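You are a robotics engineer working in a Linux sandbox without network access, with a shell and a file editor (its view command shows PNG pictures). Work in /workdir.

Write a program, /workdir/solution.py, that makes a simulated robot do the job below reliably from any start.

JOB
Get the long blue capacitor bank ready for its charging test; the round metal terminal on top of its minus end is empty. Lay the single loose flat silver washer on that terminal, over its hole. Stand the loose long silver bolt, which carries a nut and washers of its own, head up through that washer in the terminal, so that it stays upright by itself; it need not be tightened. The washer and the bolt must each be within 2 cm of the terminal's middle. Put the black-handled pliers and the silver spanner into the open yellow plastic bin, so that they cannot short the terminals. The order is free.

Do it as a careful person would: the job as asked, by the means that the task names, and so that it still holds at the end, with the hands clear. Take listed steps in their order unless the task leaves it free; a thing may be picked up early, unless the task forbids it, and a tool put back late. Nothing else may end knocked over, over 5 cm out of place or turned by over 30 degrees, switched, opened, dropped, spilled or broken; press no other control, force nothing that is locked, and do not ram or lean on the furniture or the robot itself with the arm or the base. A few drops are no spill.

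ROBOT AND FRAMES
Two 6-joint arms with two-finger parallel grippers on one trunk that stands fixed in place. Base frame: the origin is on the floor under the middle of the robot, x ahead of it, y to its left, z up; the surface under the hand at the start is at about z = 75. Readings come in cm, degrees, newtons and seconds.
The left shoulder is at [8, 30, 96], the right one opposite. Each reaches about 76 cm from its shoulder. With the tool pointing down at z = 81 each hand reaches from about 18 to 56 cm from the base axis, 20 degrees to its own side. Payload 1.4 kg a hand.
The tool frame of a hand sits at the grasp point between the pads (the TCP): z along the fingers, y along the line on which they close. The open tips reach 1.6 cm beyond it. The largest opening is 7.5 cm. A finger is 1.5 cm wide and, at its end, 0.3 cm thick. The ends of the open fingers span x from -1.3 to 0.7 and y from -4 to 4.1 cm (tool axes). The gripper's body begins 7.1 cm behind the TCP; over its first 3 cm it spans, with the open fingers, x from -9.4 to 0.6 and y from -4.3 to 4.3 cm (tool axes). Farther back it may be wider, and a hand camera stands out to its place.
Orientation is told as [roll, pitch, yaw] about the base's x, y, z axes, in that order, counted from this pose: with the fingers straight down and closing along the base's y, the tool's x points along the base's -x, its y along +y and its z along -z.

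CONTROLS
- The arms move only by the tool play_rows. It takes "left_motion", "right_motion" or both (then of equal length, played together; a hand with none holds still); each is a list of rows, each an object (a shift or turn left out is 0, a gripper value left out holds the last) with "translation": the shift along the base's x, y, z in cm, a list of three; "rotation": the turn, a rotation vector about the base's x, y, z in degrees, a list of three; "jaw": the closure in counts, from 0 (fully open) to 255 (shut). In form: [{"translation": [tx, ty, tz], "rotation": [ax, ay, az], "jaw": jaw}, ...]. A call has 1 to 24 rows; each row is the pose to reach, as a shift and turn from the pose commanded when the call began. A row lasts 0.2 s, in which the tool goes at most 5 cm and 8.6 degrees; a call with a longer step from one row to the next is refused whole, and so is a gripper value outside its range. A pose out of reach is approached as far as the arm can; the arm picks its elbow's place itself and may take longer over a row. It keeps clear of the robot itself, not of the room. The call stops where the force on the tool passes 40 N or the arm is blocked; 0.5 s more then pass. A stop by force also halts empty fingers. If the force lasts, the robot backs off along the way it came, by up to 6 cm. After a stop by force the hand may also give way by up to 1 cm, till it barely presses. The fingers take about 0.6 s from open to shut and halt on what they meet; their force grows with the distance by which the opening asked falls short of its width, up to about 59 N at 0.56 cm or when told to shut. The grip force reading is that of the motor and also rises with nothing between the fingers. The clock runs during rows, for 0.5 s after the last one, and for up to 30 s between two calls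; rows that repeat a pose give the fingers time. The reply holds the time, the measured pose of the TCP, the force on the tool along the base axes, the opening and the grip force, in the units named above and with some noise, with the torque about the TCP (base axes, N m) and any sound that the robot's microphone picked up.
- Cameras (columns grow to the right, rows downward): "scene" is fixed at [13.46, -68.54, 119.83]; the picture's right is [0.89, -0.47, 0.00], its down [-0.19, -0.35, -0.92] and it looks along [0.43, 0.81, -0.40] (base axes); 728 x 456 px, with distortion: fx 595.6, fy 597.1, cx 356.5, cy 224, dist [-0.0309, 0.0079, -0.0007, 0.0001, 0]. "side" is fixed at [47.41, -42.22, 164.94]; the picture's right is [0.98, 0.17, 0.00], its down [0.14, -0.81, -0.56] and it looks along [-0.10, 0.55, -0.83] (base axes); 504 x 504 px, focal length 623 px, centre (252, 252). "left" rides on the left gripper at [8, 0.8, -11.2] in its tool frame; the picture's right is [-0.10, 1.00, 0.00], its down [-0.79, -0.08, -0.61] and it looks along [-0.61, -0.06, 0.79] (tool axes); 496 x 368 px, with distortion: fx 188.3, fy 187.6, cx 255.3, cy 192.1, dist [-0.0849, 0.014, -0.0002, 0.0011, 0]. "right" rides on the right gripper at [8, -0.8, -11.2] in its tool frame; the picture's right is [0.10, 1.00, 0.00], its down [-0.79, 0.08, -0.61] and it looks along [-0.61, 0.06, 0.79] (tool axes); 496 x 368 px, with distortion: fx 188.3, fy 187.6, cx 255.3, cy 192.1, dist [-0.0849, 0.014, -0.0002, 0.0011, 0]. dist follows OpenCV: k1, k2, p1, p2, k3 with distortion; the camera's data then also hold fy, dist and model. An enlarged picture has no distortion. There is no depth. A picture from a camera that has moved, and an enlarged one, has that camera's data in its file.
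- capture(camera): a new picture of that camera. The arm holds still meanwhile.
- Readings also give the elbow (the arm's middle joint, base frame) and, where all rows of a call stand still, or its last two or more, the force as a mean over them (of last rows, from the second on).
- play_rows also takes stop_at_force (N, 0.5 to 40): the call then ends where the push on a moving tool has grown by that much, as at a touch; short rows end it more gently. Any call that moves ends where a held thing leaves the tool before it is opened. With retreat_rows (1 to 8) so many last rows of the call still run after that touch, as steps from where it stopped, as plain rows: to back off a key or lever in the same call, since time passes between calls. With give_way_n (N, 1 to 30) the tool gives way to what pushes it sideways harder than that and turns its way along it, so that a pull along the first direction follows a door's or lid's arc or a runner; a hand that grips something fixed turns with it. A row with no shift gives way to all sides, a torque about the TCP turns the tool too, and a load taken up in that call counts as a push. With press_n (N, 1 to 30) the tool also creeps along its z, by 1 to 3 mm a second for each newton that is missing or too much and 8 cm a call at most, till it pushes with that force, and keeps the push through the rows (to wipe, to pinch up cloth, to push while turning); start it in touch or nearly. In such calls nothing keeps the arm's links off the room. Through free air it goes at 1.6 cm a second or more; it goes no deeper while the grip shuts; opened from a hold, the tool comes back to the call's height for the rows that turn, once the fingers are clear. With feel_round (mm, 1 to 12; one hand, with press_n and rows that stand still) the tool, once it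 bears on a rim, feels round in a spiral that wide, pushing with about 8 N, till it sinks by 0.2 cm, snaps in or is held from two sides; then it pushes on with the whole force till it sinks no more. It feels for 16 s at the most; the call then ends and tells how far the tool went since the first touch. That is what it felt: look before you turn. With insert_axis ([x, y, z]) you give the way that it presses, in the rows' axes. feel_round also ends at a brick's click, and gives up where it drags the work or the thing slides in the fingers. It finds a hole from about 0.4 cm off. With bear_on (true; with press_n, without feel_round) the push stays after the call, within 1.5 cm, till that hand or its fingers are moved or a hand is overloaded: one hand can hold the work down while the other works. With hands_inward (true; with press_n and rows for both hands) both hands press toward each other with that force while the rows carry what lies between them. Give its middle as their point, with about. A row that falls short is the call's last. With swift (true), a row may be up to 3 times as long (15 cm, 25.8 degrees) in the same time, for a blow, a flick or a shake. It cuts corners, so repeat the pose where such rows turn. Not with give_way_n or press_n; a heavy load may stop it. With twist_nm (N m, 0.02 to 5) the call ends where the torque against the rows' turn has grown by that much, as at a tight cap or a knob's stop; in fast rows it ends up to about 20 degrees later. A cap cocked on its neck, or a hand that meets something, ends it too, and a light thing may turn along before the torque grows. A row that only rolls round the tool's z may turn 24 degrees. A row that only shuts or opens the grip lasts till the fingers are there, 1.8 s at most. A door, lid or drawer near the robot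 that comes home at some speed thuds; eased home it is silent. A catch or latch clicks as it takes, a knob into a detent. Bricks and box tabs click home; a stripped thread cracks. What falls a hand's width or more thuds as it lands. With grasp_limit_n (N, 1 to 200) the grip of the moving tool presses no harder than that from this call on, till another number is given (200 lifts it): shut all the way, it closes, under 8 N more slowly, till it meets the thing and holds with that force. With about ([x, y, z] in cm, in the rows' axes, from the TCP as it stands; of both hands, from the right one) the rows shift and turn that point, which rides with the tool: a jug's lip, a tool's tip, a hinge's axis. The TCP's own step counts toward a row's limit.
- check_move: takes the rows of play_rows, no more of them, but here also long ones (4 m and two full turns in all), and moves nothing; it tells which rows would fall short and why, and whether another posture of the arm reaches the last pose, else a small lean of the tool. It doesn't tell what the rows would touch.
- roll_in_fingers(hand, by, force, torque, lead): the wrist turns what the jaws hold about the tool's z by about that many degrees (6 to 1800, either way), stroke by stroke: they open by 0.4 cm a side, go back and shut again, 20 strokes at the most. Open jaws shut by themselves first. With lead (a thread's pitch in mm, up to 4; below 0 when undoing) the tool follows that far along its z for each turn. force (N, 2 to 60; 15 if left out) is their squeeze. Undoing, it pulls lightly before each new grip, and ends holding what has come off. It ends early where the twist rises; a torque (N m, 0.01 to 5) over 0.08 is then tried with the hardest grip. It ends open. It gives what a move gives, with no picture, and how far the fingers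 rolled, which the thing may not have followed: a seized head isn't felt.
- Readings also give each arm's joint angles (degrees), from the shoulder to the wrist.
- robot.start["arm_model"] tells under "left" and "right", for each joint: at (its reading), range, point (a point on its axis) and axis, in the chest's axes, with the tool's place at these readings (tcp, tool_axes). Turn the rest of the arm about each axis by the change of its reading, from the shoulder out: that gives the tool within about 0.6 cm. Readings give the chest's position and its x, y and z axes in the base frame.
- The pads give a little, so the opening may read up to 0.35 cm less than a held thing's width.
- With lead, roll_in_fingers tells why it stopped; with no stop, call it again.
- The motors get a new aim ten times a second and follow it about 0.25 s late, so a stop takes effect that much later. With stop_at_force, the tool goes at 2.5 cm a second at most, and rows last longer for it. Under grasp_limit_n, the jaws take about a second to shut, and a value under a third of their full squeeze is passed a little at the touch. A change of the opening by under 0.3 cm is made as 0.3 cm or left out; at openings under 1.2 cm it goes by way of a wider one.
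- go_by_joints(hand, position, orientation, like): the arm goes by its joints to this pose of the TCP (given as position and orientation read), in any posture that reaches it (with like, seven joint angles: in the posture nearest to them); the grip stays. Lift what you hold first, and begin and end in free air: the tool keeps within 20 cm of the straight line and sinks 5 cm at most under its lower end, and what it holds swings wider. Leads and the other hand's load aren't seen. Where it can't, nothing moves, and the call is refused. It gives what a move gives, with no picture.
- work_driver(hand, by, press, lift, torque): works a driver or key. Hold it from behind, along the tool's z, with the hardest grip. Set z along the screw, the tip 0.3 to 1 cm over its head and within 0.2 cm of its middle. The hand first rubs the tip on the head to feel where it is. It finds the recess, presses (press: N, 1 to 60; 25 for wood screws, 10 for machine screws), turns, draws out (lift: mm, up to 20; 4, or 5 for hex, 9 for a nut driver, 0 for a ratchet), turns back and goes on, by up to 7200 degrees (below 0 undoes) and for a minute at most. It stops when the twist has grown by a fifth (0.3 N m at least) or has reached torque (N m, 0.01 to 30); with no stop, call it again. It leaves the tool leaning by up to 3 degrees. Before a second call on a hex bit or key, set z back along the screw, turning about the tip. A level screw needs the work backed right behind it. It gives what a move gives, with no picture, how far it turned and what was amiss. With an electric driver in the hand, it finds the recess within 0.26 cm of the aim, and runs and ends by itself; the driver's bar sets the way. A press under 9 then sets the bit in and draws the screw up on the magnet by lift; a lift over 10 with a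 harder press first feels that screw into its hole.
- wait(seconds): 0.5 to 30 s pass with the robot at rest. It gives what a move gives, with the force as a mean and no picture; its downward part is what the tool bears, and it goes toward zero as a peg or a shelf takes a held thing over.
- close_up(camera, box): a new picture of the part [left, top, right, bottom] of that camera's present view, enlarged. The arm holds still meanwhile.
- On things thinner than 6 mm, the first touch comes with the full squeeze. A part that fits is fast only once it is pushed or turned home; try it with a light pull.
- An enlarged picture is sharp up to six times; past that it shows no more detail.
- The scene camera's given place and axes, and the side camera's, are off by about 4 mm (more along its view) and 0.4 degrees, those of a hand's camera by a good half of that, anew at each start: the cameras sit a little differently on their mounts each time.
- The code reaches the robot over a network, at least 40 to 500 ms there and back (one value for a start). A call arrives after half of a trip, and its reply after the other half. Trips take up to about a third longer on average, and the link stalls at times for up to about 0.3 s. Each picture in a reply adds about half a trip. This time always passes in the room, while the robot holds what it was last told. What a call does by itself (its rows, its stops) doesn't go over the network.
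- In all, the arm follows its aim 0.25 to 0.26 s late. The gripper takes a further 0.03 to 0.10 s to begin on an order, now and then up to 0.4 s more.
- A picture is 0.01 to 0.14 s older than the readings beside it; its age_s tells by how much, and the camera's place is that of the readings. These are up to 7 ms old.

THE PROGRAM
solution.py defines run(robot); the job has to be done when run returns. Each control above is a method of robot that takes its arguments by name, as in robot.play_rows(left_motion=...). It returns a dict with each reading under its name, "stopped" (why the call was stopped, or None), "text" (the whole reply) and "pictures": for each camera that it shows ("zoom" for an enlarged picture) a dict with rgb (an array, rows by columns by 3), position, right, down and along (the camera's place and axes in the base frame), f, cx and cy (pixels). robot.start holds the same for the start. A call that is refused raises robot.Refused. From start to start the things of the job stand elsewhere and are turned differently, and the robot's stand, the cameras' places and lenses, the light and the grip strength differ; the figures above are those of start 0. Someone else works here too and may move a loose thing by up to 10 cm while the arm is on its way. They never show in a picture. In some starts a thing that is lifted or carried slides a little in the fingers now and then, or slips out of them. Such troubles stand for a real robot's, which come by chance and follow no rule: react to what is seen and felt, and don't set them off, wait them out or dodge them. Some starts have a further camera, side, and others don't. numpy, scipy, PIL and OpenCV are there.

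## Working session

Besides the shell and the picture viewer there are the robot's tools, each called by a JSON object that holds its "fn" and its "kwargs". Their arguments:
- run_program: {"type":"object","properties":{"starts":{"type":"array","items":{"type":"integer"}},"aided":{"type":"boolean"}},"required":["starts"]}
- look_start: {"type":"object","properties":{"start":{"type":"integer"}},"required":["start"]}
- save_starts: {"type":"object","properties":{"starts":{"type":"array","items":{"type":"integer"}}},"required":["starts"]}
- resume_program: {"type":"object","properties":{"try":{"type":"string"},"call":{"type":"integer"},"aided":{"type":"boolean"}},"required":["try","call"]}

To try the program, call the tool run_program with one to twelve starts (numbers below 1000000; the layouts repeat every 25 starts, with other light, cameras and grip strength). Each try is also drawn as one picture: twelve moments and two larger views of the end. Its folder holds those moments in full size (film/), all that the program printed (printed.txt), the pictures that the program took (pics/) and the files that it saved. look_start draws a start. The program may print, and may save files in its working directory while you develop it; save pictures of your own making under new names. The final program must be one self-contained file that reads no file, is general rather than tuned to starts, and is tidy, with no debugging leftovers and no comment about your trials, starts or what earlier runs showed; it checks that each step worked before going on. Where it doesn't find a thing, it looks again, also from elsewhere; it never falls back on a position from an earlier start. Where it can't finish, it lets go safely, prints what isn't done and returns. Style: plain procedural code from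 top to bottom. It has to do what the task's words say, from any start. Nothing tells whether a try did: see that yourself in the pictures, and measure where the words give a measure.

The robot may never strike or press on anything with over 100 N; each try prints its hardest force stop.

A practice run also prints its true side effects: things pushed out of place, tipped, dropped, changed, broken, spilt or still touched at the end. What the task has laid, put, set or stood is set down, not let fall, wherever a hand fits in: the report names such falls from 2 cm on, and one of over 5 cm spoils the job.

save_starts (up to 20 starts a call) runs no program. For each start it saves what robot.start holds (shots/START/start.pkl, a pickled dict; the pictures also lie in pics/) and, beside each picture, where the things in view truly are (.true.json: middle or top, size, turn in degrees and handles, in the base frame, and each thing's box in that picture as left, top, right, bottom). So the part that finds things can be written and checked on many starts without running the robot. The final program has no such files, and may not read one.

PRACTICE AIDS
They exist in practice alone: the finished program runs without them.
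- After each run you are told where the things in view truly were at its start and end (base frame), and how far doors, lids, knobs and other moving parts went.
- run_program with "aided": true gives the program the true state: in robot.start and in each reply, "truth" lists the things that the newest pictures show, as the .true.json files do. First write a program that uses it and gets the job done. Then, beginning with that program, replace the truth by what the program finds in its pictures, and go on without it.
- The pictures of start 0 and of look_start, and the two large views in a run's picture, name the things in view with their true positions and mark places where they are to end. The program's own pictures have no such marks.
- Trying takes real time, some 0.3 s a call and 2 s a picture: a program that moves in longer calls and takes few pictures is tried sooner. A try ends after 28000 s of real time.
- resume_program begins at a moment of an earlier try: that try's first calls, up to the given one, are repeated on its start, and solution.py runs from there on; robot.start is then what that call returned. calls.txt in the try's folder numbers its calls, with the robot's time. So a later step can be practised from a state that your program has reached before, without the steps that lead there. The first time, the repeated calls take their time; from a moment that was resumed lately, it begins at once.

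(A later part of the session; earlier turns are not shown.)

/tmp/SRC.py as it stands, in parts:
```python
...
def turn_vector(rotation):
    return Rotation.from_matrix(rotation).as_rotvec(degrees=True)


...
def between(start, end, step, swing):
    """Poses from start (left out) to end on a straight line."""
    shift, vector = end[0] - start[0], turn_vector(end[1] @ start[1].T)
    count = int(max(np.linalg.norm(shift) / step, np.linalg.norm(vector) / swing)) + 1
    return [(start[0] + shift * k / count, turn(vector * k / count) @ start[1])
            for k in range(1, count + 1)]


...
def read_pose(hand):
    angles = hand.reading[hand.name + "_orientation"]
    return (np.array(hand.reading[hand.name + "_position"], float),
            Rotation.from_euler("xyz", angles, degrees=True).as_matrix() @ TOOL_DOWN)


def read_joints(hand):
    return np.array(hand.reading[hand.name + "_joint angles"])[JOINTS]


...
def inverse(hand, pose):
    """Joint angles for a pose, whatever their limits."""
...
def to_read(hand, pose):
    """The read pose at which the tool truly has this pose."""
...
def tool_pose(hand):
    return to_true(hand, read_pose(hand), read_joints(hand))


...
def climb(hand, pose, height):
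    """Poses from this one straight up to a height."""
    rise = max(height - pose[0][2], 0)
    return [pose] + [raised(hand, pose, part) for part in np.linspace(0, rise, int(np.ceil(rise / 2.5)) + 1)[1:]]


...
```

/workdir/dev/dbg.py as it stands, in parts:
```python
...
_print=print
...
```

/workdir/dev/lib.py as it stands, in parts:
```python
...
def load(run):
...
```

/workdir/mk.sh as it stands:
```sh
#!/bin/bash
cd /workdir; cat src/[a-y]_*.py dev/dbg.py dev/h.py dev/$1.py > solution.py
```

```bash
cd /workdir; cat src/f_find.py src/g_plan.py src/h_room.py src/i_see.py
```

```text
# ---------------------------------------------------------------- searching the bench

PLAN_CORNER, PLAN_SIZE = np.array([16.0, -50.0]), (58, 115)     # the part of the bench that is searched


def plan_pixels(view, height, scale):
    """Where the cells of a plan of the bench, at a height, lie in a view."""
    cells = np.moveaxis(np.mgrid[:PLAN_SIZE[0] + 1, :PLAN_SIZE[1] + 1], 0, -1) + PLAN_CORNER
    pixels = np.float32(project(view, np.dstack([cells, np.full(cells.shape[:2], height)])))
    rows, columns = np.float32(np.mgrid[:PLAN_SIZE[0] * scale, :PLAN_SIZE[1] * scale] / scale)
    return cv2.remap(pixels, columns, rows, cv2.INTER_LINEAR)


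def yellow(rgb):
    red, green, blue = np.moveaxis(cv2.blur(rgb, (3, 3)) + 2.0, -1, 0)
    return (blue < 0.5 * green) & (green > 0.4 * red + 1.2 * np.minimum(blue, 0.2 * red)) & (green < 1.15 * red)


def blue(rgb):
    red, green, blue = np.moveaxis(cv2.blur(rgb, (3, 3)) + 2.0, -1, 0)
    return (blue > 1.3 * red) & (blue > 1.15 * green)


def footprint(views, colour, size):
    """The likeliest place of an upright block of a colour and size, as (score, values)."""
    layers = [np.dstack([colour(view.rgb) * own_hand_mask(view), own_hand_mask(view)]) for view in views]
    solid = 1.0
    for level in np.linspace(1.0, size[2] - 1.0, 4):
        votes = sum(sample(layer, plan_pixels(view, BENCH + level, 2)) / 255 for view, layer in zip(views, layers))
        solid = np.minimum(solid, votes[..., 0] / (votes[..., 1] + 0.5))
    cells, places = np.moveaxis(np.mgrid[-46:47, -46:47], 0, -1) / 2, []
    for angle in range(0, 180, 2):
        outside = (np.abs(cells @ turn([0, 0, angle])[:2, :2]) - np.array(size[:2]) / 2).max(2)
        body, margin = np.clip(0.5 - 2 * outside, 0, 1), (outside > 0.5) & (outside < 3)
        scores = cv2.filter2D(solid ** 2, -1, body / body.sum() - margin / margin.sum(), borderType=cv2.BORDER_REPLICATE)
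        cell = np.unravel_index(scores.argmax(), scores.shape)
        places.append((scores[cell], np.r_[np.array(cell) / 2 + PLAN_CORNER, BENCH, 0, 0, angle, 0]))
    return max(places, key=lambda place: place[0])


def plan_edges(views, height, scale):
    """The edges that the views agree on in a level plane."""
    total, weights = 0, 0.5
    for view in views:
        pixels = plan_pixels(view, height, scale)
        weight = sample(np.float32(cv2.erode(own_hand_mask(view), None, borderValue=0) > 0), pixels)
        detail = np.abs(np.linalg.det(np.stack(np.gradient(pixels, axis=(0, 1)), axis=-1)))
        weight *= np.minimum(detail, 1.5)
        if height < BENCH + 3:
            weight *= 1 - sample(np.float32(yellow(view.rgb) | blue(view.rgb)), pixels)
        total = total + edge_field(sample(view.rgb, pixels), 0.8) * weight[..., None]
        weights = weights + weight
    return cv2.GaussianBlur(total / weights[..., None], (0, 0), 0.8)


def search(views, thing, floor, near=None, scale=6):
    """The two likeliest places, the better first, of a thing that rests at the height of a floor, maybe near a spot."""
    if not views:
        return []
    overhead = SimpleNamespace(position=np.array([-300.0, 0.0, 1000.0]))
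    fields, best, best_heading = {}, -1, 0
    for angle in thing.headings:
        lines = thing.outline(np.array([0, 0, thing.height, 0, 0, angle, 0], float), overhead)
        lines = lines[np.abs(unit(lines[:, 0] - lines[:, 1])[:, 2]) < 0.35]
        x, y = (lines[:, 1, :2] - lines[:, 0, :2]).T
        normals = np.c_[x * x - y * y, -2 * x * y] / np.hypot(x, y)[:, None]
        levels, scores = np.round(lines[:, 0, 2] / 3), 0
        for level in set(levels):
            own = levels == level
            if level not in fields:
                field = plan_edges(views, floor + lines[own, :, 2].mean(), scale)
                fields[level] = *cv2.split(field), (field ** 2).sum(2)
            half = int(np.abs(lines[own, :, :2]).max() * scale) + scale
            stencil = np.zeros((2 * half + 1, 2 * half + 1, 3), np.float32)
            cells = np.rint(np.linspace(*lines[own, :, :2].swapaxes(0, 1), 9)[1::2] * scale).astype(int) + half
            np.add.at(stencil[..., :2], (cells[..., 0], cells[..., 1]), normals[own] / 4)
            stencil[..., 2] = cv2.dilate(np.float32(stencil.any(2)), cv2.getStructuringElement(cv2.MORPH_ELLIPSE, (9, 9)))
            sums = [cv2.filter2D(fields[level][k], -1, stencil[..., k]) for k in range(3)]
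            scores += (sums[0] + sums[1]) / np.sqrt(sums[2] / stencil[..., 2].sum() + 0.05 ** 2)
        scores /= np.hypot(x, y).sum()
        best_heading, best = np.where(scores > best, angle, best_heading), np.maximum(scores, best)
    if near is not None:
        away = np.moveaxis(np.indices(best.shape), 0, -1) / scale + PLAN_CORNER - near[:2]
        best = best * np.exp(-(away ** 2).sum(2) / 30 ** 2)
    peaks = np.argwhere(best == cv2.dilate(best, np.ones((2 * scale + 1,) * 2, np.uint8)))
    return [np.r_[np.array(cell) / scale + PLAN_CORNER, floor + thing.height, 0, 0, best_heading[cell], 0]
            for cell in sorted(map(tuple, peaks), key=lambda cell: -best[cell])[:2]]


# ---------------------------------------------------------------- room to move

def spaced(*corners):
    """Points along a line through some corners, less than a centimetre apart."""
    return polyline(corners, np.int32(np.linalg.norm(np.diff(corners, axis=0), axis=1) / 0.9) + 1)


def rectangle(back, front, half_width, z):
    return spaced(*[(x, y * half_width, z) for x, y in ((back, -1), (front, -1), (front, 1), (back, 1), (back, -1))])


def hand_points(width):
    """Points on the edges of the gripper and its camera, all but the fingertips."""
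    z, back, thick = FINGER[1:].T
    finger = spaced(*stacked(back, width / 2 + thick, z), *stacked(TIP[0], width / 2 + thick, z)[::-1])
    upright = spaced((-9.4, 4.3, -6.5), (-9.4, 4.3, -9.3), (-9.4, 3.0, -12.4), (-7.3, 3.0, -15.0))
    camera = [spaced((7.2, y, -12.5), (8.7, y, -11.0), (10.2, y, -12.5)) for y in (-1.9, 0.0, 1.9)]
    return np.vstack([*mirrored(finger, upright), rectangle(-9.4, 0.6, 4.3, -6.5), rectangle(-9.4, 0.6, 4.3, -9.3)[::2],
                      spaced((-1.4, 0, -12.7), (8.0, 0, -12.7)), *camera])


def obstacles(room, without=None):
    """Boxes, as a pose with the low and the high corner, round the shoulders and the tall things on the bench."""
    boxes = [(values_pose(thing.values), *box) for thing in (room.shoulders, room.bank, room.bin, room.bolt)
             if thing is not without and thing.values is not None for box in thing.solids]
    return [(invert(pose), np.add(low, high) / 2, np.subtract(high, low) / 2) for pose, low, high in boxes]


def clearance(points, boxes):
    """The least distance from the points to the boxes; negative where one is inside."""
    gaps = []
    for back, middle, half in boxes:
        beyond = np.abs(points @ back[1].T + (back[0] - middle)) - half
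        gaps.append(np.sqrt((np.maximum(beyond, 0) ** 2).sum(-1).min(-1)) + np.minimum(beyond.max(-1).min(-1), 0))
    return np.min(gaps, axis=0)


def tightness(hand, pose, points, boxes):
    """About 1 where the points pass an obstacle by 1 cm or a joint is 4 degrees from its limit; less is better."""
    gaps = stacked(clearance(placed(pose, points), boxes), reach_margin(hand, pose) / 4)
    wrist = (rough_joints(hand, pose)[..., 4:] - hand.zeros[4:]) / [60, 200]
    return np.exp((1 - np.maximum(gaps, -2)) / 0.4).sum(-1) + (wrist ** 2).sum(-1)


def choose(cost, ranges):
    """The values with the least cost, by several random searches side by side, and that cost.

    Each range is: lowest, highest, preferred value, and the departure from it that costs 1.
    """
    random = np.random.default_rng(0)
    low, high, preferred, slack = np.array(ranges, float).T
    count = 4 * np.count_nonzero(high > low)
    trials = random.uniform(low, high, (count, 60, len(low)))
    for spread in np.geomspace(0.25, 0.01, count // 2 + 4):
        costs = cost(np.vstack(trials).T).reshape(count, -1) + (((trials - preferred) / slack) ** 2).sum(2)
        best = trials[np.arange(count), costs.argmin(1)]
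        steps = random.normal(size=(count, 16, len(low))) * (random.random((count, 16, len(low))) < 0.5)
        trials = np.clip(best[:, None] + spread * (high - low) * steps, low, high)
        trials[:, 0] = best
    values = best[costs.min(1).argmin()]
    return values, cost(values[:, None])[0]


def vantage(hand, room, spots, swing=0.0):
    """A pose high up from which the hand's camera has a free view of some spots. It points at the first."""
    def pose(values):
        rotation = attitude(bearing(spot - hand.pivots[0]) + values[0], values[1])
        along = rotation[..., 2]
        return spot + along * (max(CRUISE, spot[2] + 9) - spot[2]) / along[..., 2:], rotation

    def cost(values):
        lens = compose(pose(values), hand.camera)[0]
        hidden = [clearance(np.linspace(point + 0.5 * UP, lens, 40, axis=1)[:, 3:], boxes) < 0.6 for point in spots]
        return tightness(hand, pose(values), hand_points(FULL_OPENING), boxes) + 4 * np.mean(hidden, axis=0)

    spot, boxes = spots[0], obstacles(room)
    values, tight = choose(cost, [(-100, 100, swing, 40), (-15, 50, 0, 30)])
    if tight > 9:
        raise NoWay(f"the {hand.name} hand cannot look there")
    return pose(values)


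def grip_pose(thing, values):
    """The tool's pose in a thing's frame, for a shift along the thing, a yaw, a pitch, a roll and a skew."""
    shift, yaw, pitch, roll, skew = values
    yaw = np.round(yaw / thing.symmetry) * thing.symmetry + skew
    behind = thing.behind * swung(yaw)[..., 0]
    return by_tip(stacked(shift, 0, thing.grip_height) - behind, attitude(yaw, pitch, roll))


def rest_pose(thing, values):
    """A thing's pose on its target, for the place of its middle, the gap under it, a yaw, a pitch and a roll."""
    x, y, gap, yaw, pitch, roll = values
    lengthwise = np.round(yaw / 180) * 180
    rotation = swung(lengthwise + (yaw - lengthwise) * thing.slant / 90, pitch, roll)
    middle = rotation @ thing.middle
    position = stacked(x - middle[..., 0], y - middle[..., 1],
                       thing.target.floor + gap - (rotation[..., 2, :] @ thing.hull.T).min(-1))
    return compose(values_pose(thing.target.values), (position, rotation))


def rest_tightness(hand, room, thing, grip, values):
    """How tight it is where a thing is set down and on the way there, and how far it has left to sink."""
    rest, boxes = rest_pose(thing, values), obstacles(room, thing)
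    pose = compose(rest, grip)
    points, load = hand_points(thing.opening), placed(invert(grip), thing.hull)
    points = np.concatenate([np.broadcast_to(points, load.shape[:-2] + points.shape), load], axis=-2)
    sink = (placed(rest, [thing.middle]) - placed(rest_pose(thing, np.array(thing.rests)[:, 2]), [thing.middle]))[..., 0, 2]
    later = turned(pose, rest[0], -thing.stroke) if thing.stroke else raised(hand, pose, 9)
    return ((sink / 1.3) ** 4 + tightness(hand, pose, points, boxes)
            + 0.3 * sum(tightness(hand, other, points, boxes) for other in (raised(hand, pose, 4), later)))


def plan_grip(hand, room, thing):
    """The grip with which there is room both to take a thing and to set it down.

    Also gives its skew: the fingers turn the thing by that much as they shut.
    """
    def cost(values):
        pose = compose(values_pose(thing.values), grip_pose(thing, values[:5]))
        return (tightness(hand, pose, points, obstacles(room, thing))
                + rest_tightness(hand, room, thing, grip_pose(thing, (*values[:4], 0)), values[5:]))

    points = np.vstack([hand_points(thing.opening), spaced(hand.camera[0], TIP)[:-3]])
    values, tight = choose(cost, thing.grips + thing.rests)
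    if tight > 10:
        raise NoWay(f"there is no room to take the {thing.name}")
    return grip_pose(thing, values[:5]), values[4]


def plan_rest(hand, room, thing):
    """The tool's pose for setting the held thing down."""
    values, tight = choose(lambda values: rest_tightness(hand, room, thing, thing.grip, values), thing.rests)
    if tight > 12:
        raise NoWay(f"there is no room to set the {thing.name} down")
    return compose(rest_pose(thing, values), thing.grip)


# ---------------------------------------------------------------- what is known of the things

def make_thing(name, outline, hull, **known):
    """The hull is a set of points round the thing, in its own frame."""
    low, high = hull.min(0), hull.max(0)
    usual = dict(middle=(low + high) / 2, height=-low[2], radius=np.linalg.norm(high - low) / 2 + 1.0,
                 values=None, grip=None, taken_from=None, lean=(0, 0), slant=90, stroke=0)
    return SimpleNamespace(name=name, outline=outline, hull=hull, **(usual | known))


def block_points(back, front, half_width, low, high):
    return np.vstack([rectangle(back, front, half_width, z) for z in (low, high)])


def make_room():
    """Grips and rests are the ranges that choose() may use; see grip_pose() and rest_pose()."""
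    fixed, any_yaw, upright = (0, 0, 0, 1), (-210, 210, 0, 9999), ((0, 0, 0, 1),) * 2
    room = SimpleNamespace(views=[])
    room.shoulders = SimpleNamespace(values=np.zeros(7), solids=[((0, y - 8, 70), (17, y + 8, 102)) for y in (-30, 30)])
    room.bank = SimpleNamespace(values=None, solids=[((-18.7, -3.1, 0), (18.7, 3.1, 13.4)), ((-18.3, -1.5, 0), (-15.3, 1.5, 19))])
    room.bin = make_thing(
        "bin", bin_outline, block_points(-11.5, 11.5, 7.2, 0, 12.3), clear=0.3, twist=3, floor=0.3,
        solids=[((-11.6, -7.3, 0), (-10.1, 7.3, 12.3)),
                ((11.1, -7.3, 0), (11.6, 7.3, 6.9)), ((-11.6, 6.8, 0), (11.6, 7.3, 12.3)), ((-11.6, -7.3, 0), (11.6, -6.8, 12.3)),
                ((11.1, 5.9, 0), (11.6, 7.3, 12.3)), ((11.1, -7.3, 0), (11.6, -5.9, 12.3))])
    room.terminal = make_thing(
        "terminal", terminal_outline, block_points(-1.1, 1.1, 1.1, -0.8, 0), clear=0.4, twist=0,
        floor=0.0)
    room.spanner = make_thing(
        "spanner", spanner_outline, block_points(-8.7, 8.7, 1.5, -0.4, 0.4), clear=0.32, twist=6,
        headings=range(0, 360, 4), target=room.bin, symmetry=180, grip_height=0.05, behind=0.0, flat=True, tolerance=(0.2, 0.2),
        slant=25, opening=3.2, width=(0.8, 1.8), force=200,
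        grips=[(-4, 4, 0, 3), any_yaw, (0, 38, 8, 30), (-8, 8, 0, 6), (-10, 10, 0, 10)],
        rests=[(-2, 2, 0, 5), (-4.5, 4.5, 3.5, 3), (0, 1, 0, 0.5), any_yaw, (-9, 9, 0, 5), (-14, 14, 0, 20)])
    room.pliers = make_thing(
        "pliers", pliers_outline, np.vstack([block_points(-11.5, -4, 3.2, -0.6, 0.6), block_points(-4, 5, 1.3, -0.5, 0.5)]),
        clear=0.32, twist=6,
        headings=range(0, 360, 4), target=room.bin, symmetry=180, grip_height=-0.15, behind=0.0, flat=True, tolerance=(0.2, 0.2),
        slant=25, opening=4.0, width=(1.8, 3.2), force=200,
        grips=[(-1.6, -1.6, -1.6, 1), any_yaw, (0, 38, 8, 30), (-8, 8, 0, 8), (-14, 14, 0, 14)],
        rests=[(-2, 2, 0, 5), (-2.5, 2.5, -1.5, 3), (0, 1.6, 0, 1.5), any_yaw, (-12, 12, 0, 9), (-8, 8, 0, 8)])
    room.washer = make_thing(
        "washer", washer_outline, block_points(-1.2, 1.2, 1.2, -WASHER_HEIGHT, 0), clear=0.36, twist=0, lean=(0, 0.12),
        headings=[0], target=room.terminal, symmetry=1, grip_height=0.2, behind=0.14, flat=True, tolerance=(0.06, 0.12),
        opening=3.3, width=(2.1, 2.6), force=12,
        grips=[fixed, any_yaw, (10, 38, 10, 15), fixed, fixed], rests=[*upright, fixed, any_yaw, *upright])
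    room.bolt = make_thing(
        "bolt", bolt_outline, block_points(-1.35, 1.35, 1.35, 0, 6.8), clear=0.38, twist=0, lean=(0.03, 0.03),
        headings=[0], target=room.terminal, symmetry=1, grip_height=5.1, behind=0.4, flat=False, tolerance=(0.06, 0.12),
        stroke=60, turned=0, opening=3.2, width=(1.3, 2.1), force=200, solids=[((-1.35, -1.35, 0), (1.35, 1.35, 6.8))],
        grips=[fixed, any_yaw, (10, 35, 10, 15), fixed, fixed], rests=[*upright, fixed, any_yaw, *upright])
    room.clear_spot = SimpleNamespace(values=None, floor=0.0)
    spot, by_shank = [(0, 5, 3, 2), (-3, 2, 0, 2), fixed], [(-0.6, 2.65, -0.6, 1.5), any_yaw, (0, 45, 20, 30), (-8, 8, 0, 8), (-14, 14, 0, 14)]
    room.fallen_bolt = make_thing(
        "fallen bolt", fallen_bolt_outline, block_points(-3.4, 3.4, 1.36, -1.12, 1.6), clear=0.28, twist=12,
        headings=range(0, 360, 6), target=room.clear_spot, symmetry=180, grip_height=-0.3, behind=0.0, flat=True, tolerance=(0.15, 0.2),
        opening=4.0, width=(0.4, 2.9), force=200,
        moves=[([(-2.65, -2.65, -2.65, 1), fixed, (38, 45, 45, 5), fixed, fixed], [*spot, any_yaw, (-95.2, -95.2, -95.2, 1), fixed]),
               (by_shank, [*spot, (-5, 35, 15, 30), *upright]), (by_shank, [*spot, (-180, 180, 15, 90), *upright])])
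    return room
# ---------------------------------------------------------------- finding things

def middle_of(thing, values):
    return placed(values_pose(values), [thing.middle])[0]


def outline_ends(thing, values):
    """A thing's middle, and the points that lie farthest from it along its heading."""
    reach = (thing.hull[:, 0].max() - thing.middle[0]) * np.array([[0, 0, 0], [-1, 0, 0], [1, 0, 0]])
    return placed(values_pose(values), thing.middle + reach)


def spread(thing, slack, tilt=0.0):
    """How far each of a thing's values may be off, when its place may be off by the slack."""
    return [slack, slack, min(slack, 0.3), tilt, tilt, slack * thing.twist, 3.0 * (thing.outline is pliers_outline)]


def lookalikes(thing, values):
    """The values, and others with which the thing has much the same outline."""
    if thing.outline is spanner_outline:
        return [np.r_[values[:6], face] for face in (0, 1)]
    if thing.outline is fallen_bolt_outline:
        return [np.r_[values[:5], values[5] + flip, 0] for flip in (0, 180)]
    return [values]


def measure(hand, thing, values, slack, doubt=1.0):
    """Takes a close picture and fits a thing there. Gives its values, or None if too little of it shows."""
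    view = look(hand, middle_of(thing, values), thing.radius + 2 * slack)
    tilt = thing.lean[int(values[2] > BENCH + 3)]
    fits = [fit_outline([view], thing.outline, start, spread(thing, slack, tilt)) for start in lookalikes(thing, values)]
    found, share = max(fits, key=lambda fit: fit[1])
    return found if share > thing.clear * doubt and abs(found[2] - values[2]) < 1.2 else None


def follow(hand, thing, slack, doubt=None):
    """Measures a thing again, near where it was."""
    values = measure(hand, thing, thing.values, slack, doubt or 0.55 + 0.7 * slack)
    if values is None:
        raise Failed(f"the {thing.name} cannot be seen in the expected place")
    thing.values = values


def look_round(hand, room, forms, spot):
    """Looks at the surroundings of a spot from two sides, and gives the likeliest places there of a thing's forms."""
    views = []
    for swing in (-30, 30):
        with suppress(NoWay):
            travel(hand, vantage(hand, room, spot[None] + forms[0].height * UP, swing))
            views.append(look(hand, spot, 13 + forms[0].radius))
    for places in zip(*(search(views, form, spot[2], spot) for form in forms)):
        yield from zip(forms, places)


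def guesses(hand, room, forms):
    """Where a thing may be, and in which form, the likeliest first. When they run out, the hand looks round for more."""
    thing, mouth = forms[0], room.terminal.values[:3]
    known = [(form, form.values) for form in forms if form.values is not None]
    yield from known
    if thing.taken_from is None:
        yield from ((thing, values) for values in search(room.views, thing, BENCH))
    elif thing.target is room.terminal:
        yield thing, np.r_[mouth + thing.height * UP, 0, 0, 0, 0]
    hint = (known[0][1] if known else mouth)[:2]
    yield from look_round(hand, room, forms, np.r_[hint, BENCH])
    if thing.target is room.terminal:
        yield from look_round(hand, room, [thing], mouth - 0.45 * UP)
    spots = [np.array([x, y, BENCH]) for x in (34, 52) for y in range(-32, 49, 16) if y * hand.side > -20]
    for spot in sorted(spots, key=lambda spot: np.linalg.norm(spot[:2] - hint)):
        yield from look_round(hand, room, forms, spot)


def find(hand, room, *forms):
    """Makes sure where a thing is, with a close picture from above. Gives the form in which it was found."""
    for form, guess in guesses(hand, room, forms):
        with suppress(NoWay):
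            travel(hand, vantage(hand, room, outline_ends(form, guess)))
            values = measure(hand, form, guess, 0.5, 1.1)
            if values is not None:
                for other in forms:
                    other.values = values if other is form else None
                return form
    raise NoWay(f"the {hand.name} camera does not find the {forms[0].name}")


def find_terminal(hand, room, bank):
    """Looks at the bank's ends, the nearer one first, for the terminal that is empty."""
    ends = [np.r_[bank[:5], bank[5] + flip, 0] for flip in (0, 180)]
    tops = [placed(values_pose(end), [TERMINAL])[0] for end in ends]
    if room.terminal.values is not None and min(np.linalg.norm(tops - room.terminal.values[:3], axis=1)) < 2.5:
        return
    for end, top in sorted(zip(ends, tops), key=lambda pair: np.linalg.norm(pair[1])):
        room.bank.values = end
        for swing in (0, 40):
            travel(hand, vantage(hand, room, top[None], swing))
            room.terminal.values = measure(hand, room.terminal, np.r_[top, 0, 0, 0, 0], 0.7)
            if room.terminal.values is not None:
                end[:2] += room.terminal.values[:2] - top[:2]
                return
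    raise Failed("no empty terminal is to be seen")


def find_hole(hand, room):
    """Measures the washer on the terminal, and the hole through it. Gives the level way from one to the other."""
    washer, terminal = room.washer, room.terminal
    view = look(hand, washer.values[:3], 2.8)
    values, share = fit_outline([view], washer_outline, np.r_[washer.values[:3], 0, 0, 0, 0], spread(washer, 0.4))
    top = values[:3]
    expected = np.r_[(top + terminal.values[:3])[:2] / 2, top[2] - WASHER_HEIGHT]
    mouth, hole_share = fit_outline([view], hole_outline, expected, [0.2, 0.2, 0], lambda view: washer_window(top, view))
    if share < 0.3 or hole_share < 0.12 or np.linalg.norm((mouth - terminal.values[:3])[:2]) > 0.7:
        raise Failed("the terminal's hole is not to be seen through the washer")
    washer.values, terminal.values[:3] = values, mouth
    return mouth - top + WASHER_HEIGHT * UP


def map_room(hands, room):
    """Looks over the bench with both hands, and places the bank and the bin by their colours."""
    for hand in hands:
        park(hand)
    views = [view for hand in hands for view in survey(hand, 2 * (room.bank.values is not None))]
    if min(calibrate(hands, views)) < 100:
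        raise Failed("the pictures are too poor to measure with")
    (bank_score, bank), (bin_score, box) = footprint(views, blue, (37.4, 6.2, 13.6)), footprint(views, yellow, (23, 14.5, 12.3))
    if bank_score < 0.15 or bin_score < 0.3:
        raise Failed("the bank or the bin is not to be seen")
    nearest = sorted(views, key=lambda view: np.linalg.norm(view.position - box[:3]))[:8]
    fits = [fit_outline(nearest, bin_outline, np.r_[box[:5], box[5] + flip, 0], spread(room.bin, 1.0)) for flip in (0, 180)]
    room.bin.values = max(fits, key=lambda fit: fit[1])[0]
    if room.bolt.values is None:
        room.bolt.values = search(views, room.bolt, BENCH)[0]
    hand = min(hands, key=lambda hand: np.linalg.norm(hand.pivots[0] - bank[:3]))
    find_terminal(hand, room, bank)
    park(hand)
    room.views = views
```

```bash
cd /workdir; cat dev/dbg.py dev/h.py; tail -n 70 runs/039_start21/log.txt | cut -c1-220; wc -l runs/039_start21/calls.txt
```

```text
import pickle,os
_print=print
def print(*a):
    with open('log.txt','a') as f:_print(*a,file=f)
    if a and str(a[0]).startswith(('FAILED','Not','Setback','The job')):_print(*a)
LOG=[];TAG=[''];CALLS=[0];FITS=[]
_look=look
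def look(hand,target=None,radius=0.0,tag=None):
    v=_look(hand,target,radius);v.tag=tag or TAG[0];v.target=target;v.fits=[];v.call=CALLS[0];v.truth=TRUTH[0];LOG.append(v);return v
_fit=fit_outline
def fit_outline(views,outline,start,spread,*a):
    x,q=_fit(views,outline,start,spread,*a)
    for v in views:
        if hasattr(v,'fits'):v.fits.append((outline.__name__,x,q,project(v,outline(x,v).mean(1))))
    return x,q
TRUTH=[None];CAP=[1000]
class Counted:
    def __init__(s,r):s.r=r;s.start=r.start;s.Refused=r.Refused
    def __getattr__(s,k):
        f=getattr(s.r,k)
        def g(**a):
            CALLS[0]+=1
            if CALLS[0]>CAP[0]:raise RuntimeError('call cap')
            o=f(**a)
            if o.get('truth'):TRUTH[0]=o['truth']
            if o.get('stopped') or 'hear' in o.get('text','') :print('   call',CALLS[0],k,'stopped:',o.get('stopped'))
            return o
        return g
def truth(robot,name):
    for t in (TRUTH[0] or [])+robot.start.get('truth',[]):
        if t['name']==name:return t
def bare(h):return SimpleNamespace(**{k:(getattr(x,'name',x) if k=='load' else x) for k,x in vars(h).items() if k not in('robot','reading')})
def save(robot,**extra):
    out=[]
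    for v in LOG:
        d=dict(vars(v));h=d.pop('hand');d['hand']=bare(h) if h else None
        out.append(SimpleNamespace(**d))
    pickle.dump(dict(views=out,truth=robot.start.get('truth'),**extra),open('log.pkl','wb'))
def checkpoint(name,hands,**state):
    print('checkpoint',name,'call',CALLS[0]);pickle.dump(([bare(h) for h in hands],state,CALLS[0]),open(name+'.pkl','wb'))
def restore(robot,path):
    hands,state,CALLS[0]=pickle.load(open(path,'rb'))
    r=robot.wait(seconds=.5)
    for h in hands:h.robot=robot;h.reading=r
    return hands,state
np.set_printoptions(precision=2,suppress=True,linewidth=200)
def run(robot):
    robot=Counted(robot);ROBOT[0]=robot
    try:go(robot)
    finally:save(robot)
ROBOT=[None]
NAMES=dict(washer='washer',bolt='minus terminal bolt',pliers='pliers',spanner='spanner',bin='parts bin',**{'fallen bolt':'minus terminal bolt'},terminal='supercapacitor bank')
_measure=measure
def measure(hand,thing,values,*a,**k):
    TAG[0]=thing.name;n=len(LOG);out=_measure(hand,thing,values,*a,**k);f=max(LOG[-1].fits,key=lambda f:f[2])
    t=truth(ROBOT[0],NAMES[thing.name])
    print(' ',CALLS[0],thing.name,'ok  ' if out is not None else 'MISS','%.2f'%f[2],f[1],'d',(f[1]-values)[[0,1,2,5]],'w',opening(hand),'tip',placed(tool_pose(hand),[TIP])[0],*((t['centre'],t['yaw'],t['tilt']) if t else()))
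    TAG[0]='';return out
_choose=choose
def choose(cost,ranges):
    out=_choose(cost,ranges)
    if len(ranges)>2:print('  plan',np.round(out[0],1),'%.1f'%out[1])
    return out
_survey=survey
def survey(hand,rise):
    TAG[0]='survey';out=_survey(hand,rise);TAG[0]='';return out
_calibrate=calibrate
def calibrate(hands,views):
    out=_calibrate(hands,views);print('matches',out);return out
_settle=settle
def settle(hand,pose,*a,**k):
    n=CALLS[0];out=_settle(hand,pose,*a,**k);print('     settle',CALLS[0]-n,out);return out
def prepare(robot):
    hands=[make_hand(robot,n) for n in('left','right')]
    room=make_room();map_room(hands,room);print('bank',room.bank.values,'bin',room.bin.values)
    return hands,room
def ck(name,hands,room):
    r=SimpleNamespace(**vars(room));r.views=[SimpleNamespace(**{**vars(v),'hand':v.hand.name}) for v in room.views]
    checkpoint(name,hands,views=r.views,things={k:(t.values,getattr(t,'grip',None)) for k,t in vars(room).items() if k not in('views','shoulders')})
def rs(robot,path):
    hands,st=restore(robot,path);room=make_room()
    for k,(v,g) in st['things'].items():getattr(room,k).values=None if v is None else np.r_[v,0][:7];getattr(room,k).grip=g;getattr(room,k).taken_from=None if g is None else v.copy()
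    for h in hands:h.load=h.load and getattr(room,h.load)
    for v in st['views']:v.hand=hands[v.hand=='right']
    room.views=st['views'];return hands,room
_find_hole=find_hole
def find_hole(hand,room):
    TAG[0]='seat';t=truth(ROBOT[0],'washer')
    try:return _find_hole(hand,room)
    finally:
        w,f=LOG[-1].fits[-2:];t=truth(ROBOT[0],'washer');print(' ',CALLS[0],'seat %.2f %.2f'%(w[2],f[2]),w[1][:3],(f[1]-w[1][:3])[:2],t and t['centre']);TAG[0]=''
_holds=thread_holds
def thread_holds(hand,bolt):
    T=ROOM[0].terminal.values[:3];r=tool_pose(hand)[1];F=np.c_[heading(bearing(r[:,0])),heading(bearing(r[:,1])),UP];a=(bolt.values[:3]-T)@F
    out=_holds(hand,bolt);print('HOLDS',out,a,(bolt.values[:3]-T)@F);return out
ROOM=[None];_room=make_room
def make_room():ROOM[0]=_room();return ROOM[0]
_check=check_grip
def check_grip(hand,thing):
    TAG[0]=thing.name;n=len(LOG)
    try:_check(hand,thing)
    finally:
        t=truth(ROBOT[0],NAMES[thing.name]);TAG[0]=''
        print(' ',CALLS[0],thing.name,'held',*(['%.2f'%f[2] for f in LOG[-1].fits] if len(LOG)>n else []),thing.values,'w',opening(hand),'in',invert(thing.grip)[0],*((t['centre'],t['tilt']) if t else()))
  plan [  -2.6    0.    45.     0.     0.     3.     0.     0.  -128.7  -95.2    0. ] 3617.8
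  plan [ -0.6 182.9  40.7   8.   12.3   2.1  -3.    0.   35.    0.    0. ] 7.7
  301 fallen bolt ok   0.41 [ 32.16  16.27  76.28   0.     0.   140.42   0.  ] d [-0.04  0.23  0.64 -1.26] w 3.97 tip [32.78 15.58 80.62] [32.3, 16.3, 76.1] -159.0 95
     settle 1 [ 0.09 -0.05  0.  ]
  304 fallen bolt ok   0.37 [ 32.39  16.38  76.28   0.     0.   142.57   0.  ] d [0.24 0.11 0.   2.15] w 3.97 tip [32.5  15.97 77.78] [32.3, 16.3, 76.1] -159.0 95
     settle 2 [-0.04  0.11 -0.02]
  308 fallen bolt ok   0.33 [ 32.44  16.31  76.28   0.     0.   142.19   0.  ] d [ 0.04 -0.07  0.   -0.39] w 3.97 tip [32.88 15.95 75.99] [32.3, 16.3, 76.1] -159.0 95
     settle 1 [ 0.11 -0.02  0.11]
Setback with the bolt: the left arm stopped: out of reach.
matches [703, 793]
  409 bolt MISS 0.16 [45.63 30.33 74.82 -0.03 -0.04  0.    0.  ] d [-1.53  0.66 -0.18  0.  ] w 7.5 tip [42.96 30.27 98.98] [32.3, 16.3, 76.1] -159.0 95
  412 fallen bolt ok   0.47 [ 32.42  15.88  75.65   0.     0.   141.68   0.  ] d [-0.02 -0.43 -0.63 -0.5 ] w 7.5 tip [30.29 17.68 98.68] [32.3, 16.3, 76.1] -159.0 95
  plan [  -2.6    0.    45.     0.     0.     3.     0.     0.  -128.7  -95.2    0. ] 3617.8
  plan [  1.2 -96.   35.6   8.  -12.7   0.8  -3.    0.   34.9   0.    0. ] 6.7
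  416 fallen bolt ok   0.40 [ 32.28  16.12  76.22   0.     0.   141.78   0.  ] d [-0.14  0.24  0.57  0.09] w 4.0 tip [31.18 17.12 80.09] [32.3, 16.3, 76.1] -159.0 95
     settle 3 [ 0.36 -0.41  0.41]
  421 fallen bolt ok   0.38 [ 32.35  16.26  76.33   0.     0.   141.8    0.  ] d [0.07 0.14 0.11 0.03] w 4.0 tip [30.97 17.3  77.35] [32.3, 16.3, 76.1] -159.0 95
     settle 7 [ 0.37 -0.46  0.47]
  430 fallen bolt ok   0.37 [ 32.34  16.19  76.34   0.     0.   140.69   0.  ] d [-0.   -0.07  0.   -1.11] w 4.0 tip [31.01 17.45 75.6 ] [32.3, 16.3, 76.1] -159.0 95
     settle 7 [ 0.29 -0.37  0.4 ]
  445 fallen bolt held 0.30 0.25 [ 31.54  15.47  75.68   0.08  -0.04 133.26   0.  ] w 2.64 in [-1.66 -0.06  2.11] [32.1, 15.9, 76.2] 96
  449 fallen bolt held 0.36 0.34 [ 32.27  15.33  77.89   0.09  -0.07 129.57   0.  ] w 2.6 in [-2.09 -0.26  2.62] [32.3, 16.5, 78.2] 96
  plan [ 0. -3.  0. 35.  0.  0.] 78.9
Setback with the bolt: there is no room to set the fallen bolt down.
  452 fallen bolt held 0.35 0.34 [ 32.13  15.26  77.91   0.09  -0.07 126.24   0.  ] w 2.6 in [-2.08 -0.4   2.57] [32.3, 16.5, 78.2] 96
matches [771, 837]
  549 fallen bolt MISS 0.28 [ 31.2   15.82  78.26   0.09  -0.07 158.19   0.  ] d [-0.93  0.56  0.35 31.95] w 7.5 tip [28.37  8.37 99.57] [31.6, 17.1, 76.1] 74.0 95
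  552 bolt MISS 0.20 [40.35 12.59 89.41 -0.03 -0.07  0.    0.  ] d [-0.47 -0.84 -0.08  0.  ] w 7.5 tip [ 37.55   9.36 100.48] [31.6, 17.1, 76.1] 74.0 95
  561 bolt MISS 0.14 [34.44 50.93 75.92  0.04  0.05  0.    0.  ] d [0.1  0.76 0.92 0.  ] w 7.5 tip [25.85 26.9  99.05] [31.6, 17.1, 76.1] 74.0 95
  570 bolt MISS 0.20 [40.58 13.11 88.75 -0.01 -0.04  0.    0.  ] d [-0.42  0.11 -0.3   0.  ] w 7.5 tip [37.97  9.2  99.5 ] [31.6, 17.1, 76.1] 74.0 95
  573 bolt MISS 0.16 [34.76  5.62 89.41 -0.03  0.02  0.    0.  ] d [-0.74  1.46  0.36  0.  ] w 7.5 tip [33.87  2.63 99.23] [31.6, 17.1, 76.1] 74.0 95
  582 bolt MISS 0.16 [54.58 17.19 74.52 -0.03  0.03  0.    0.  ] d [ 0.08  1.02 -0.48  0.  ] w 7.5 tip [44.12  5.86 99.98] [31.6, 17.1, 76.1] 74.0 95
  585 fallen bolt MISS 0.14 [ 60.68  15.99  75.8    0.     0.   532.99   0.  ] d [  0.35  -1.01  -0.32 184.99] w 7.5 tip [ 46.84   5.41 100.  ] [31.6, 17.1, 76.1] 74.0 95
  588 bolt MISS 0.14 [50.41 11.07 75.31 -0.05 -0.04  0.    0.  ] d [0.08 0.57 0.31 0.  ] w 7.5 tip [42.46  2.96 98.71] [31.6, 17.1, 76.1] 74.0 95
  591 fallen bolt MISS 0.24 [ 65.9   16.73  75.09   0.     0.   175.76   0.  ] d [ 0.57  0.56 -1.03  1.76] w 7.5 tip [49.75  4.07 99.96] [31.6, 17.1, 76.1] 74.0 95
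  601 bolt MISS 0.08 [37.37 19.74 75.07  0.03 -0.    0.    0.  ] d [-0.3   0.07  0.07  0.  ] w 7.5 tip [28.45 12.06 98.91] [31.6, 17.1, 76.1] 74.0 95
  604 fallen bolt ok   0.50 [ 31.8   17.42  75.63   0.     0.   513.91   0.  ] d [ -0.2    1.25  -0.49 177.91] w 7.5 tip [27.79  8.88 99.49] [31.6, 17.1, 76.1] 74.0 95
  plan [  -2.6    0.    42.     0.     0.     2.8   -0.1    0.  -210.   -95.2    0. ] 1977.2
  plan [  1.2 -72.5  20.4  -8.  -14.    3.3  -1.4   0.    3.6   0.    0. ] 4.9
  608 fallen bolt ok   0.40 [ 31.48  17.1   76.3    0.     0.   513.65   0.  ] d [-0.31 -0.32  0.67 -0.26] w 4.0 tip [30.9  18.15 81.23] [31.6, 17.1, 76.1] 74.0 95
     settle 2 [-0.05  0.02 -0.12]
  613 fallen bolt ok   0.34 [ 31.46  17.1   76.38   0.     0.   513.33   0.  ] d [-0.02  0.    0.08 -0.32] w 4.0 tip [30.5  17.56 77.89] [31.6, 17.1, 76.1] 74.0 95
     settle 3 [-0.04  0.04  0.03]
  618 fallen bolt ok   0.32 [ 31.53  17.12  76.37   0.     0.   512.31   0.  ] d [ 0.07  0.02 -0.01 -1.01] w 4.0 tip [30.5  17.58 76.07] [31.7, 17.2, 76.1] 73.0 95
     settle 1 [-0.   -0.   -0.07]
  627 fallen bolt held 0.36 0.36 [ 31.67  17.1   76.33  -0.04   0.03 150.97   0.  ] w 2.2 in [ 1.21 -0.98  0.21] [31.8, 17.3, 76.2] 94
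  632 fallen bolt held 0.40 0.39 [ 31.72  17.29  78.77  -0.02   0.03 152.     0.  ] w 2.2 in [ 1.14 -1.03  0.36] [31.8, 17.3, 78.6] 94
  plan [ 2.9 -1.8  0.  11.9  0.   0. ] 0.8
  637 fallen bolt held 0.31 0.31 [36.61  3.71 79.63  0.04 -0.   10.98  0.  ] w 2.2 in [ 1.17 -0.97  0.33] [36.8, 4.0, 79.7] 95
     settle 1 [ 0.05  0.03 -0.03]
  642 fallen bolt held 0.28 0.05 [36.54  3.4  77.25  0.01 -0.01 11.71  0.  ] w 2.17 in [ 1.24 -0.88  0.2 ] [37.0, 3.5, 77.2] 97
     settle 3 [-0.02 -0.03 -0.2 ]
  648 fallen bolt held 0.29 0.18 [36.92  3.27 76.24  0.02 -0.01 11.37  0.  ] w 2.17 in [ 1.13 -0.9   0.33] [37.2, 3.5, 76.2] 97
     settle 3 [-0.14 -0.01 -0.38]
  657 fallen bolt ok   0.47 [37.34  2.78 75.6  -0.    0.    5.16  0.  ] d [ 0.6  -0.5  -0.52 -6.79] w 3.78 tip [33.02 -0.72 99.01] [37.3, 2.5, 76.2] 87.0 96
  plan [ -2.6   0.   45.    0.    0.    2.8  -0.1   0.  148.6 -95.2   0. ] 1.9
  661 fallen bolt ok   0.39 [36.41  2.17 76.41 -0.    0.    5.84  0.  ] d [-0.93 -0.6   0.81  0.68] w 4.06 tip [34.67  2.71 80.89] [37.3, 2.5, 76.2] 87.0 96
     settle 1 [-0.05  0.04 -0.09]
  664 fallen bolt ok   0.40 [36.35  2.18 76.42 -0.    0.    5.96  0.  ] d [-0.06  0.01  0.01  0.12] w 4.06 tip [33.83  1.87 78.  ] [37.3, 2.5, 76.2] 87.0 96
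     settle 1 [ 0.    0.04 -0.04]
  667 fallen bolt ok   0.41 [36.47  2.26 76.38 -0.    0.    5.6   0.  ] d [ 0.12  0.08 -0.04 -0.36] w 4.06 tip [33.71  1.87 76.16] [37.3, 2.5, 76.2] 87.0 96
     settle 1 [ 0.07  0.05 -0.12]
  676 fallen bolt held 0.37 0.33 [36.82  2.32 76.18  0.01  0.01  6.11  0.  ] w 1.61 in [-2.55 -0.01  3.19] [37.3, 2.6, 76.2] 96
Setback with the bolt: the right arm stopped: out of reach.
  685 fallen bolt held 0.36 0.34 [37.33  2.37 76.12  0.01  0.    5.86  0.  ] w 1.61 in [-2.88 -0.    3.6 ] [37.3, 2.5, 76.2] 96
Setback with the bolt: the right arm stopped: out of reach.
Setback with the bolt: the right arm stopped: out of reach.
Setback with the bolt: the right arm stopped: out of reach.
Setback with the bolt: the right arm stopped: out of reach.
The job False
767 runs/039_start21/calls.txt
```

```bash
cd /workdir; sed -n 670,767p runs/039_start21/calls.txt | cut -c1-260
```

```text
670 1011.3 s wait
671 1011.4 s close_up
672 1013.2 s play_rows
673 1014.3 s wait
674 1015.5 s wait
675 1016.7 s wait
676 1016.8 s close_up
677 1018.6 s play_rows
678 1019.9 s play_rows
679 1021.1 s play_rows
680 1022.3 s wait
681 1023.5 s wait
682 1023.6 s close_up
683 1025.2 s play_rows
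684 1026.4 s play_rows
685 1027.7 s play_rows
686 1029.4 s play_rows
687 1031.8 s play_rows
688 1034.3 s play_rows
689 1037.5 s play_rows
690 1038.6 s wait
691 1038.8 s close_up
692 1043.2 s play_rows
693 1047.7 s play_rows
694 1048.8 s wait
695 1049.0 s close_up
696 1051.0 s play_rows
697 1052.1 s wait
698 1052.3 s close_up
699 1054.1 s play_rows
700 1055.2 s wait
701 1055.4 s close_up
702 1056.9 s play_rows
703 1059.4 s play_rows
704 1061.2 s play_rows
705 1063.7 s play_rows
706 1070.0 s play_rows
707 1071.4 s play_rows
708 1072.6 s wait
709 1073.7 s wait
710 1073.9 s close_up
711 1075.1 s play_rows
712 1076.5 s play_rows
713 1078.4 s play_rows
714 1079.2 s play_rows
715 1081.2 s play_rows
716 1082.7 s play_rows
717 1083.8 s wait
718 1085.0 s wait
719 1085.1 s close_up
720 1086.3 s play_rows
721 1088.0 s play_rows
722 1088.8 s play_rows
723 1089.7 s play_rows
724 1091.8 s play_rows
725 1093.2 s play_rows
726 1094.1 s play_rows
727 1095.6 s play_rows
728 1097.4 s play_rows
729 1098.3 s play_rows
730 1100.1 s play_rows
731 1101.6 s play_rows
732 1103.3 s play_rows
733 1104.1 s play_rows
734 1105.0 s play_rows
735 1107.1 s play_rows
736 1108.5 s play_rows
737 1109.4 s play_rows
738 1110.9 s play_rows
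739 1112.7 s play_rows
740 1113.6 s play_rows
741 1115.5 s play_rows
742 1116.9 s play_rows
743 1118.6 s play_rows
744 1119.4 s play_rows
745 1120.3 s play_rows
746 1122.4 s play_rows
747 1123.8 s play_rows
748 1124.7 s play_rows
749 1126.2 s play_rows
750 1128.0 s play_rows
751 1128.9 s play_rows
752 1130.8 s play_rows
753 1132.2 s play_rows
754 1133.9 s play_rows
755 1134.8 s play_rows
756 1135.7 s play_rows
757 1137.7 s play_rows
758 1139.2 s play_rows
759 1140.0 s play_rows
760 1141.5 s play_rows
761 1143.4 s play_rows
762 1144.2 s play_rows
763 1146.1 s play_rows
764 1147.5 s play_rows
765 1149.0 s play_rows
766 1149.9 s play_rows
767 1150.7 s play_rows
```

```bash
cd /workdir; cat > dev/k4.py <<'E'
def go(robot):
    L=pickle.load(open('/workdir/runs/039_start21/log.pkl','rb'))
    h=[v.hand for v in L['views'] if v.hand and v.hand.name=='right'][-1]
    h.robot=robot;h.reading=robot.wait(seconds=.5);h.load=None;h.aim=read_pose(h)
    _print(h.reading['text'])
    _print('inv',inverse(h,h.aim),'read',read_joints(h),'limits',h.limits.T,'offsets',h.offsets)
    pose=tool_pose(h)
    path=climb(h,pose,pose[0][2]+3)[1:]
    poses=[h.aim]
    for w in path:poses+=between(poses[-1],to_read(h,w),.7,2.8)
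    for p in poses:_print(p[0],inverse(h,p))
    rows=[{"translation": (p - h.aim[0]).tolist(),"rotation": turn_vector(r @ h.aim[1].T).tolist()} for p,r in poses[1:]]
    _print(robot.check_move(right_motion=rows)['text'])
    _print(robot.play_rows(right_motion=rows)['text'])
E
./mk.sh k4
```

```text
(no output)
```

{"fn": "resume_program", "kwargs": {"try": "039_start21", "call": 676, "aided": true}}

```text
start 21: the program ran to its end; ended at 1023 s after 3 calls; force stops 0; side effects: minus bolt tipped; minus bolt on the floor; minus bolt was dropped, not set down; picture: runs/040_start21/film.png
truly, at the start (base frame, cm): washer middle [48.0, 5.0, 75.1], turned -90.0 degrees; supercapacitor bank middle [38.5, 29.9, 82.1], turned -82.0 degrees; minus terminal bolt middle [29.0, 20.0, 78.4], turned -90.0 degrees; pliers middle [33.8, 5.1, 75.6], turned 81.0 degrees; parts bin middle [48.0, -17.0, 81.2], turned -90.0 degrees; spanner middle [29.6, -16.2, 75.4], turned 89.0 degrees; marker pen middle [42.0, -39.0, 75.9], turned 7.0 degrees; minus terminal nut middle [29.0, 20.0, 76.5], turned to 90.0 degrees (shut 0.0, open 12470.0); minus terminal washer middle [29.0, 20.0, 75.8], slid to -0.02 (shut 0.0, open 4.3); plus terminal washer middle [36.3, 45.6, 89.4], slid to -0.0 (shut 0.0, open 2.7); plus spring washer middle [36.3, 45.6, 89.6], slid to 0.03 (shut 0.0, open 2.8); plus terminal nut middle [36.3, 45.6, 90.0], turned to 90.0 degrees (shut 0.0, open 7862.0); plus terminal bolt middle [36.3, 45.6, 91.1], turned -82.0 degrees; glass fuse middle [52.0, -28.5, 75.3], turned -65.0 degrees; pen middle [40.0, -46.0, 75.5], turned -6.0 degrees; ceramic fuse middle [56.0, -29.7, 75.3], turned -105.0 degrees
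truly, at the end (base frame, cm): washer middle [40.9, 13.3, 89.4], turned -107.0 degrees; supercapacitor bank middle [38.5, 29.9, 82.1], turned -82.0 degrees; minus terminal bolt middle [-82.5, 26.0, 1.1], turned -89.0 degrees; pliers middle [47.8, -17.0, 76.5], turned 1.0 degrees; parts bin middle [48.0, -17.0, 81.2], turned -90.0 degrees; spanner middle [47.6, -19.6, 75.8], turned -4.0 degrees; black alligator clip lever middle [40.2, -1.0, 75.6], turned to -0.0 degrees (shut 0.0, open 38.0); black alligator clip middle [40.9, -0.7, 75.6], turned 138.0 degrees; black clip lead middle [53.7, 9.3, 75.2]; unmarked bare wire end middle [43.9, 20.4, 75.1], turned -90.0 degrees; plus terminal bolt middle [36.3, 45.6, 91.1], turned -82.0 degrees; plus terminal nut middle [36.3, 45.6, 90.0], turned to 90.0 degrees (shut 0.0, open 7862.0); plus terminal washer middle [36.3, 45.6, 89.4], slid to -0.0 (shut 0.0, open 2.7); pliers handle middle [47.5, -15.3, 76.2], turned to 0.1 degrees (shut 0.0, open 34.0); black banana plug middle [55.1, 18.2, 78.3], turned -97.0 degrees; red banana plug middle [55.4, 20.1, 78.3], turned -97.0 degrees
truly, parts that move: minus terminal nut turns from 0 (shut) to 12470 (open) degrees: 90 at the start, 90 to 90 on the way, 90 at the end; minus terminal washer slides from 0 (shut) to 43 (open) mm: -0.2 at the start, -0.2 to 0 on the way, 0 at the end; plus terminal washer slides from 0 (shut) to 27 (open) mm: -0 at the start, -0 to -0 on the way, -0 at the end; plus spring washer slides from 0 (shut) to 28 (open) mm: 0.3 at the start, 0.3 to 0.3 on the way, 0.3 at the end; plus terminal nut turns from 0 (shut) to 7862 (open) degrees: 90 at the start, 90 to 90 on the way, 90 at the end; minus spring washer slides from 0 (shut) to 44 (open) mm: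 0.3 at the start, 0.3 to 0.3 on the way, 0.3 at the end; black alligator clip lever turns from 0 (shut) to 38 (open) degrees: -0 at the start, -0 to -0 on the way, -0 at the end; multimeter range dial turns from 0 (shut) to 180 (open) degrees: 54 at the start, 54 to 54 on the way, 54 at the end
t: 1021.1
left_position: [28.24, 32.25, 101.27]
left_orientation: [0.6, -13.7, -1.6]
left_ft_force: [-0.1, 0.2, 0.0]
left_mean force: [0.21, 0.0, 0.04]
left_wrist_torque: [0.03, 0.0, 0.0]
left_width: 7.5
left_gripper_force: 0.0
left_joint angles: [-5.2, -13.1, 0.0, 107.9, 71.6, 89.0, -6.6]
left_elbow: [2.01, 29.59, 121.7]
right_position: [38.24, 5.04, 78.86]
right_orientation: [-7.9, -28.0, 0.1]
right_ft_force: [0.4, 0.2, 1.1]
right_mean force: [-0.58, -0.85, 1.09]
right_wrist_torque: [-0.02, 0.02, -0.02]
right_width: 0.06
right_gripper_force: 0.1
right_joint angles: [52.7, 50.4, 0.0, 77.1, 41.4, 116.9, 52.0]
right_elbow: [19.51, -12.2, 112.81]
chest position: [0.0, 0.01, 95.99]
chest axes: [[1.0, 0.0, 0.0], [0.0, 1.0, 0.0], [0.0, 0.0, 1.0]]
inv [ 52.74  50.38  76.99  41.44 116.94  51.92] read [ 52.7  50.4  77.1  41.4 116.9  52. ] limits [[-148.    -88.     25.76  -88.      2.   -118.  ]
 [ 173.    118.    175.     88.    178.    118.  ]] offsets [-0.68  0.47  0.56 -1.37 -3.24  0.93]
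[38.24  5.04 78.86] [ 52.74  50.38  76.99  41.44 116.94  51.92]
[38.23  5.03 79.36] [ 52.74  49.86  76.71  42.23 116.94  51.92]
[38.22  5.02 79.87] [ 52.74  49.36  76.41  43.04 116.94  51.93]
[38.22  5.01 80.37] [ 52.74  48.87  76.07  43.85 116.94  51.93]
[38.21  5.   80.88] [ 52.74  48.4   75.72  44.68 116.94  51.93]
[38.2   4.99 81.38] [ 52.74  47.95  75.34  45.51 116.94  51.93]
[38.19  4.98 81.88] [ 52.74  47.51  74.93  46.36 116.94  51.93]
every row is in reach
t: 1023.2
left_position: [28.24, 32.25, 101.27]
left_orientation: [0.6, -13.7, -1.6]
left_ft_force: [-1.5, 0.5, -0.6]
left_wrist_torque: [0.04, 0.01, -0.04]
left_width: 7.5
left_gripper_force: 0.1
left_joint angles: [-5.2, -13.1, 0.0, 107.9, 71.6, 89.0, -6.6]
left_elbow: [2.01, 29.59, 121.7]
right_position: [37.86, 4.54, 80.47]
right_orientation: [-9.3, -27.1, 0.7]
right_ft_force: [0.3, 0.9, -3.1]
right_wrist_torque: [0.06, -0.05, -0.02]
right_width: 0.06
right_gripper_force: 0.0
right_joint angles: [52.7, 48.9, 0.0, 75.7, 45.7, 116.9, 51.9]
right_elbow: [19.29, -12.61, 113.3]
right joints allow a turn about the tool's z of: [60.0, -170.0]
chest position: [0.0, 0.01, 95.99]
chest axes: [[1.0, 0.0, 0.0], [0.0, 1.0, 0.0], [0.0, 0.0, 1.0]]
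```

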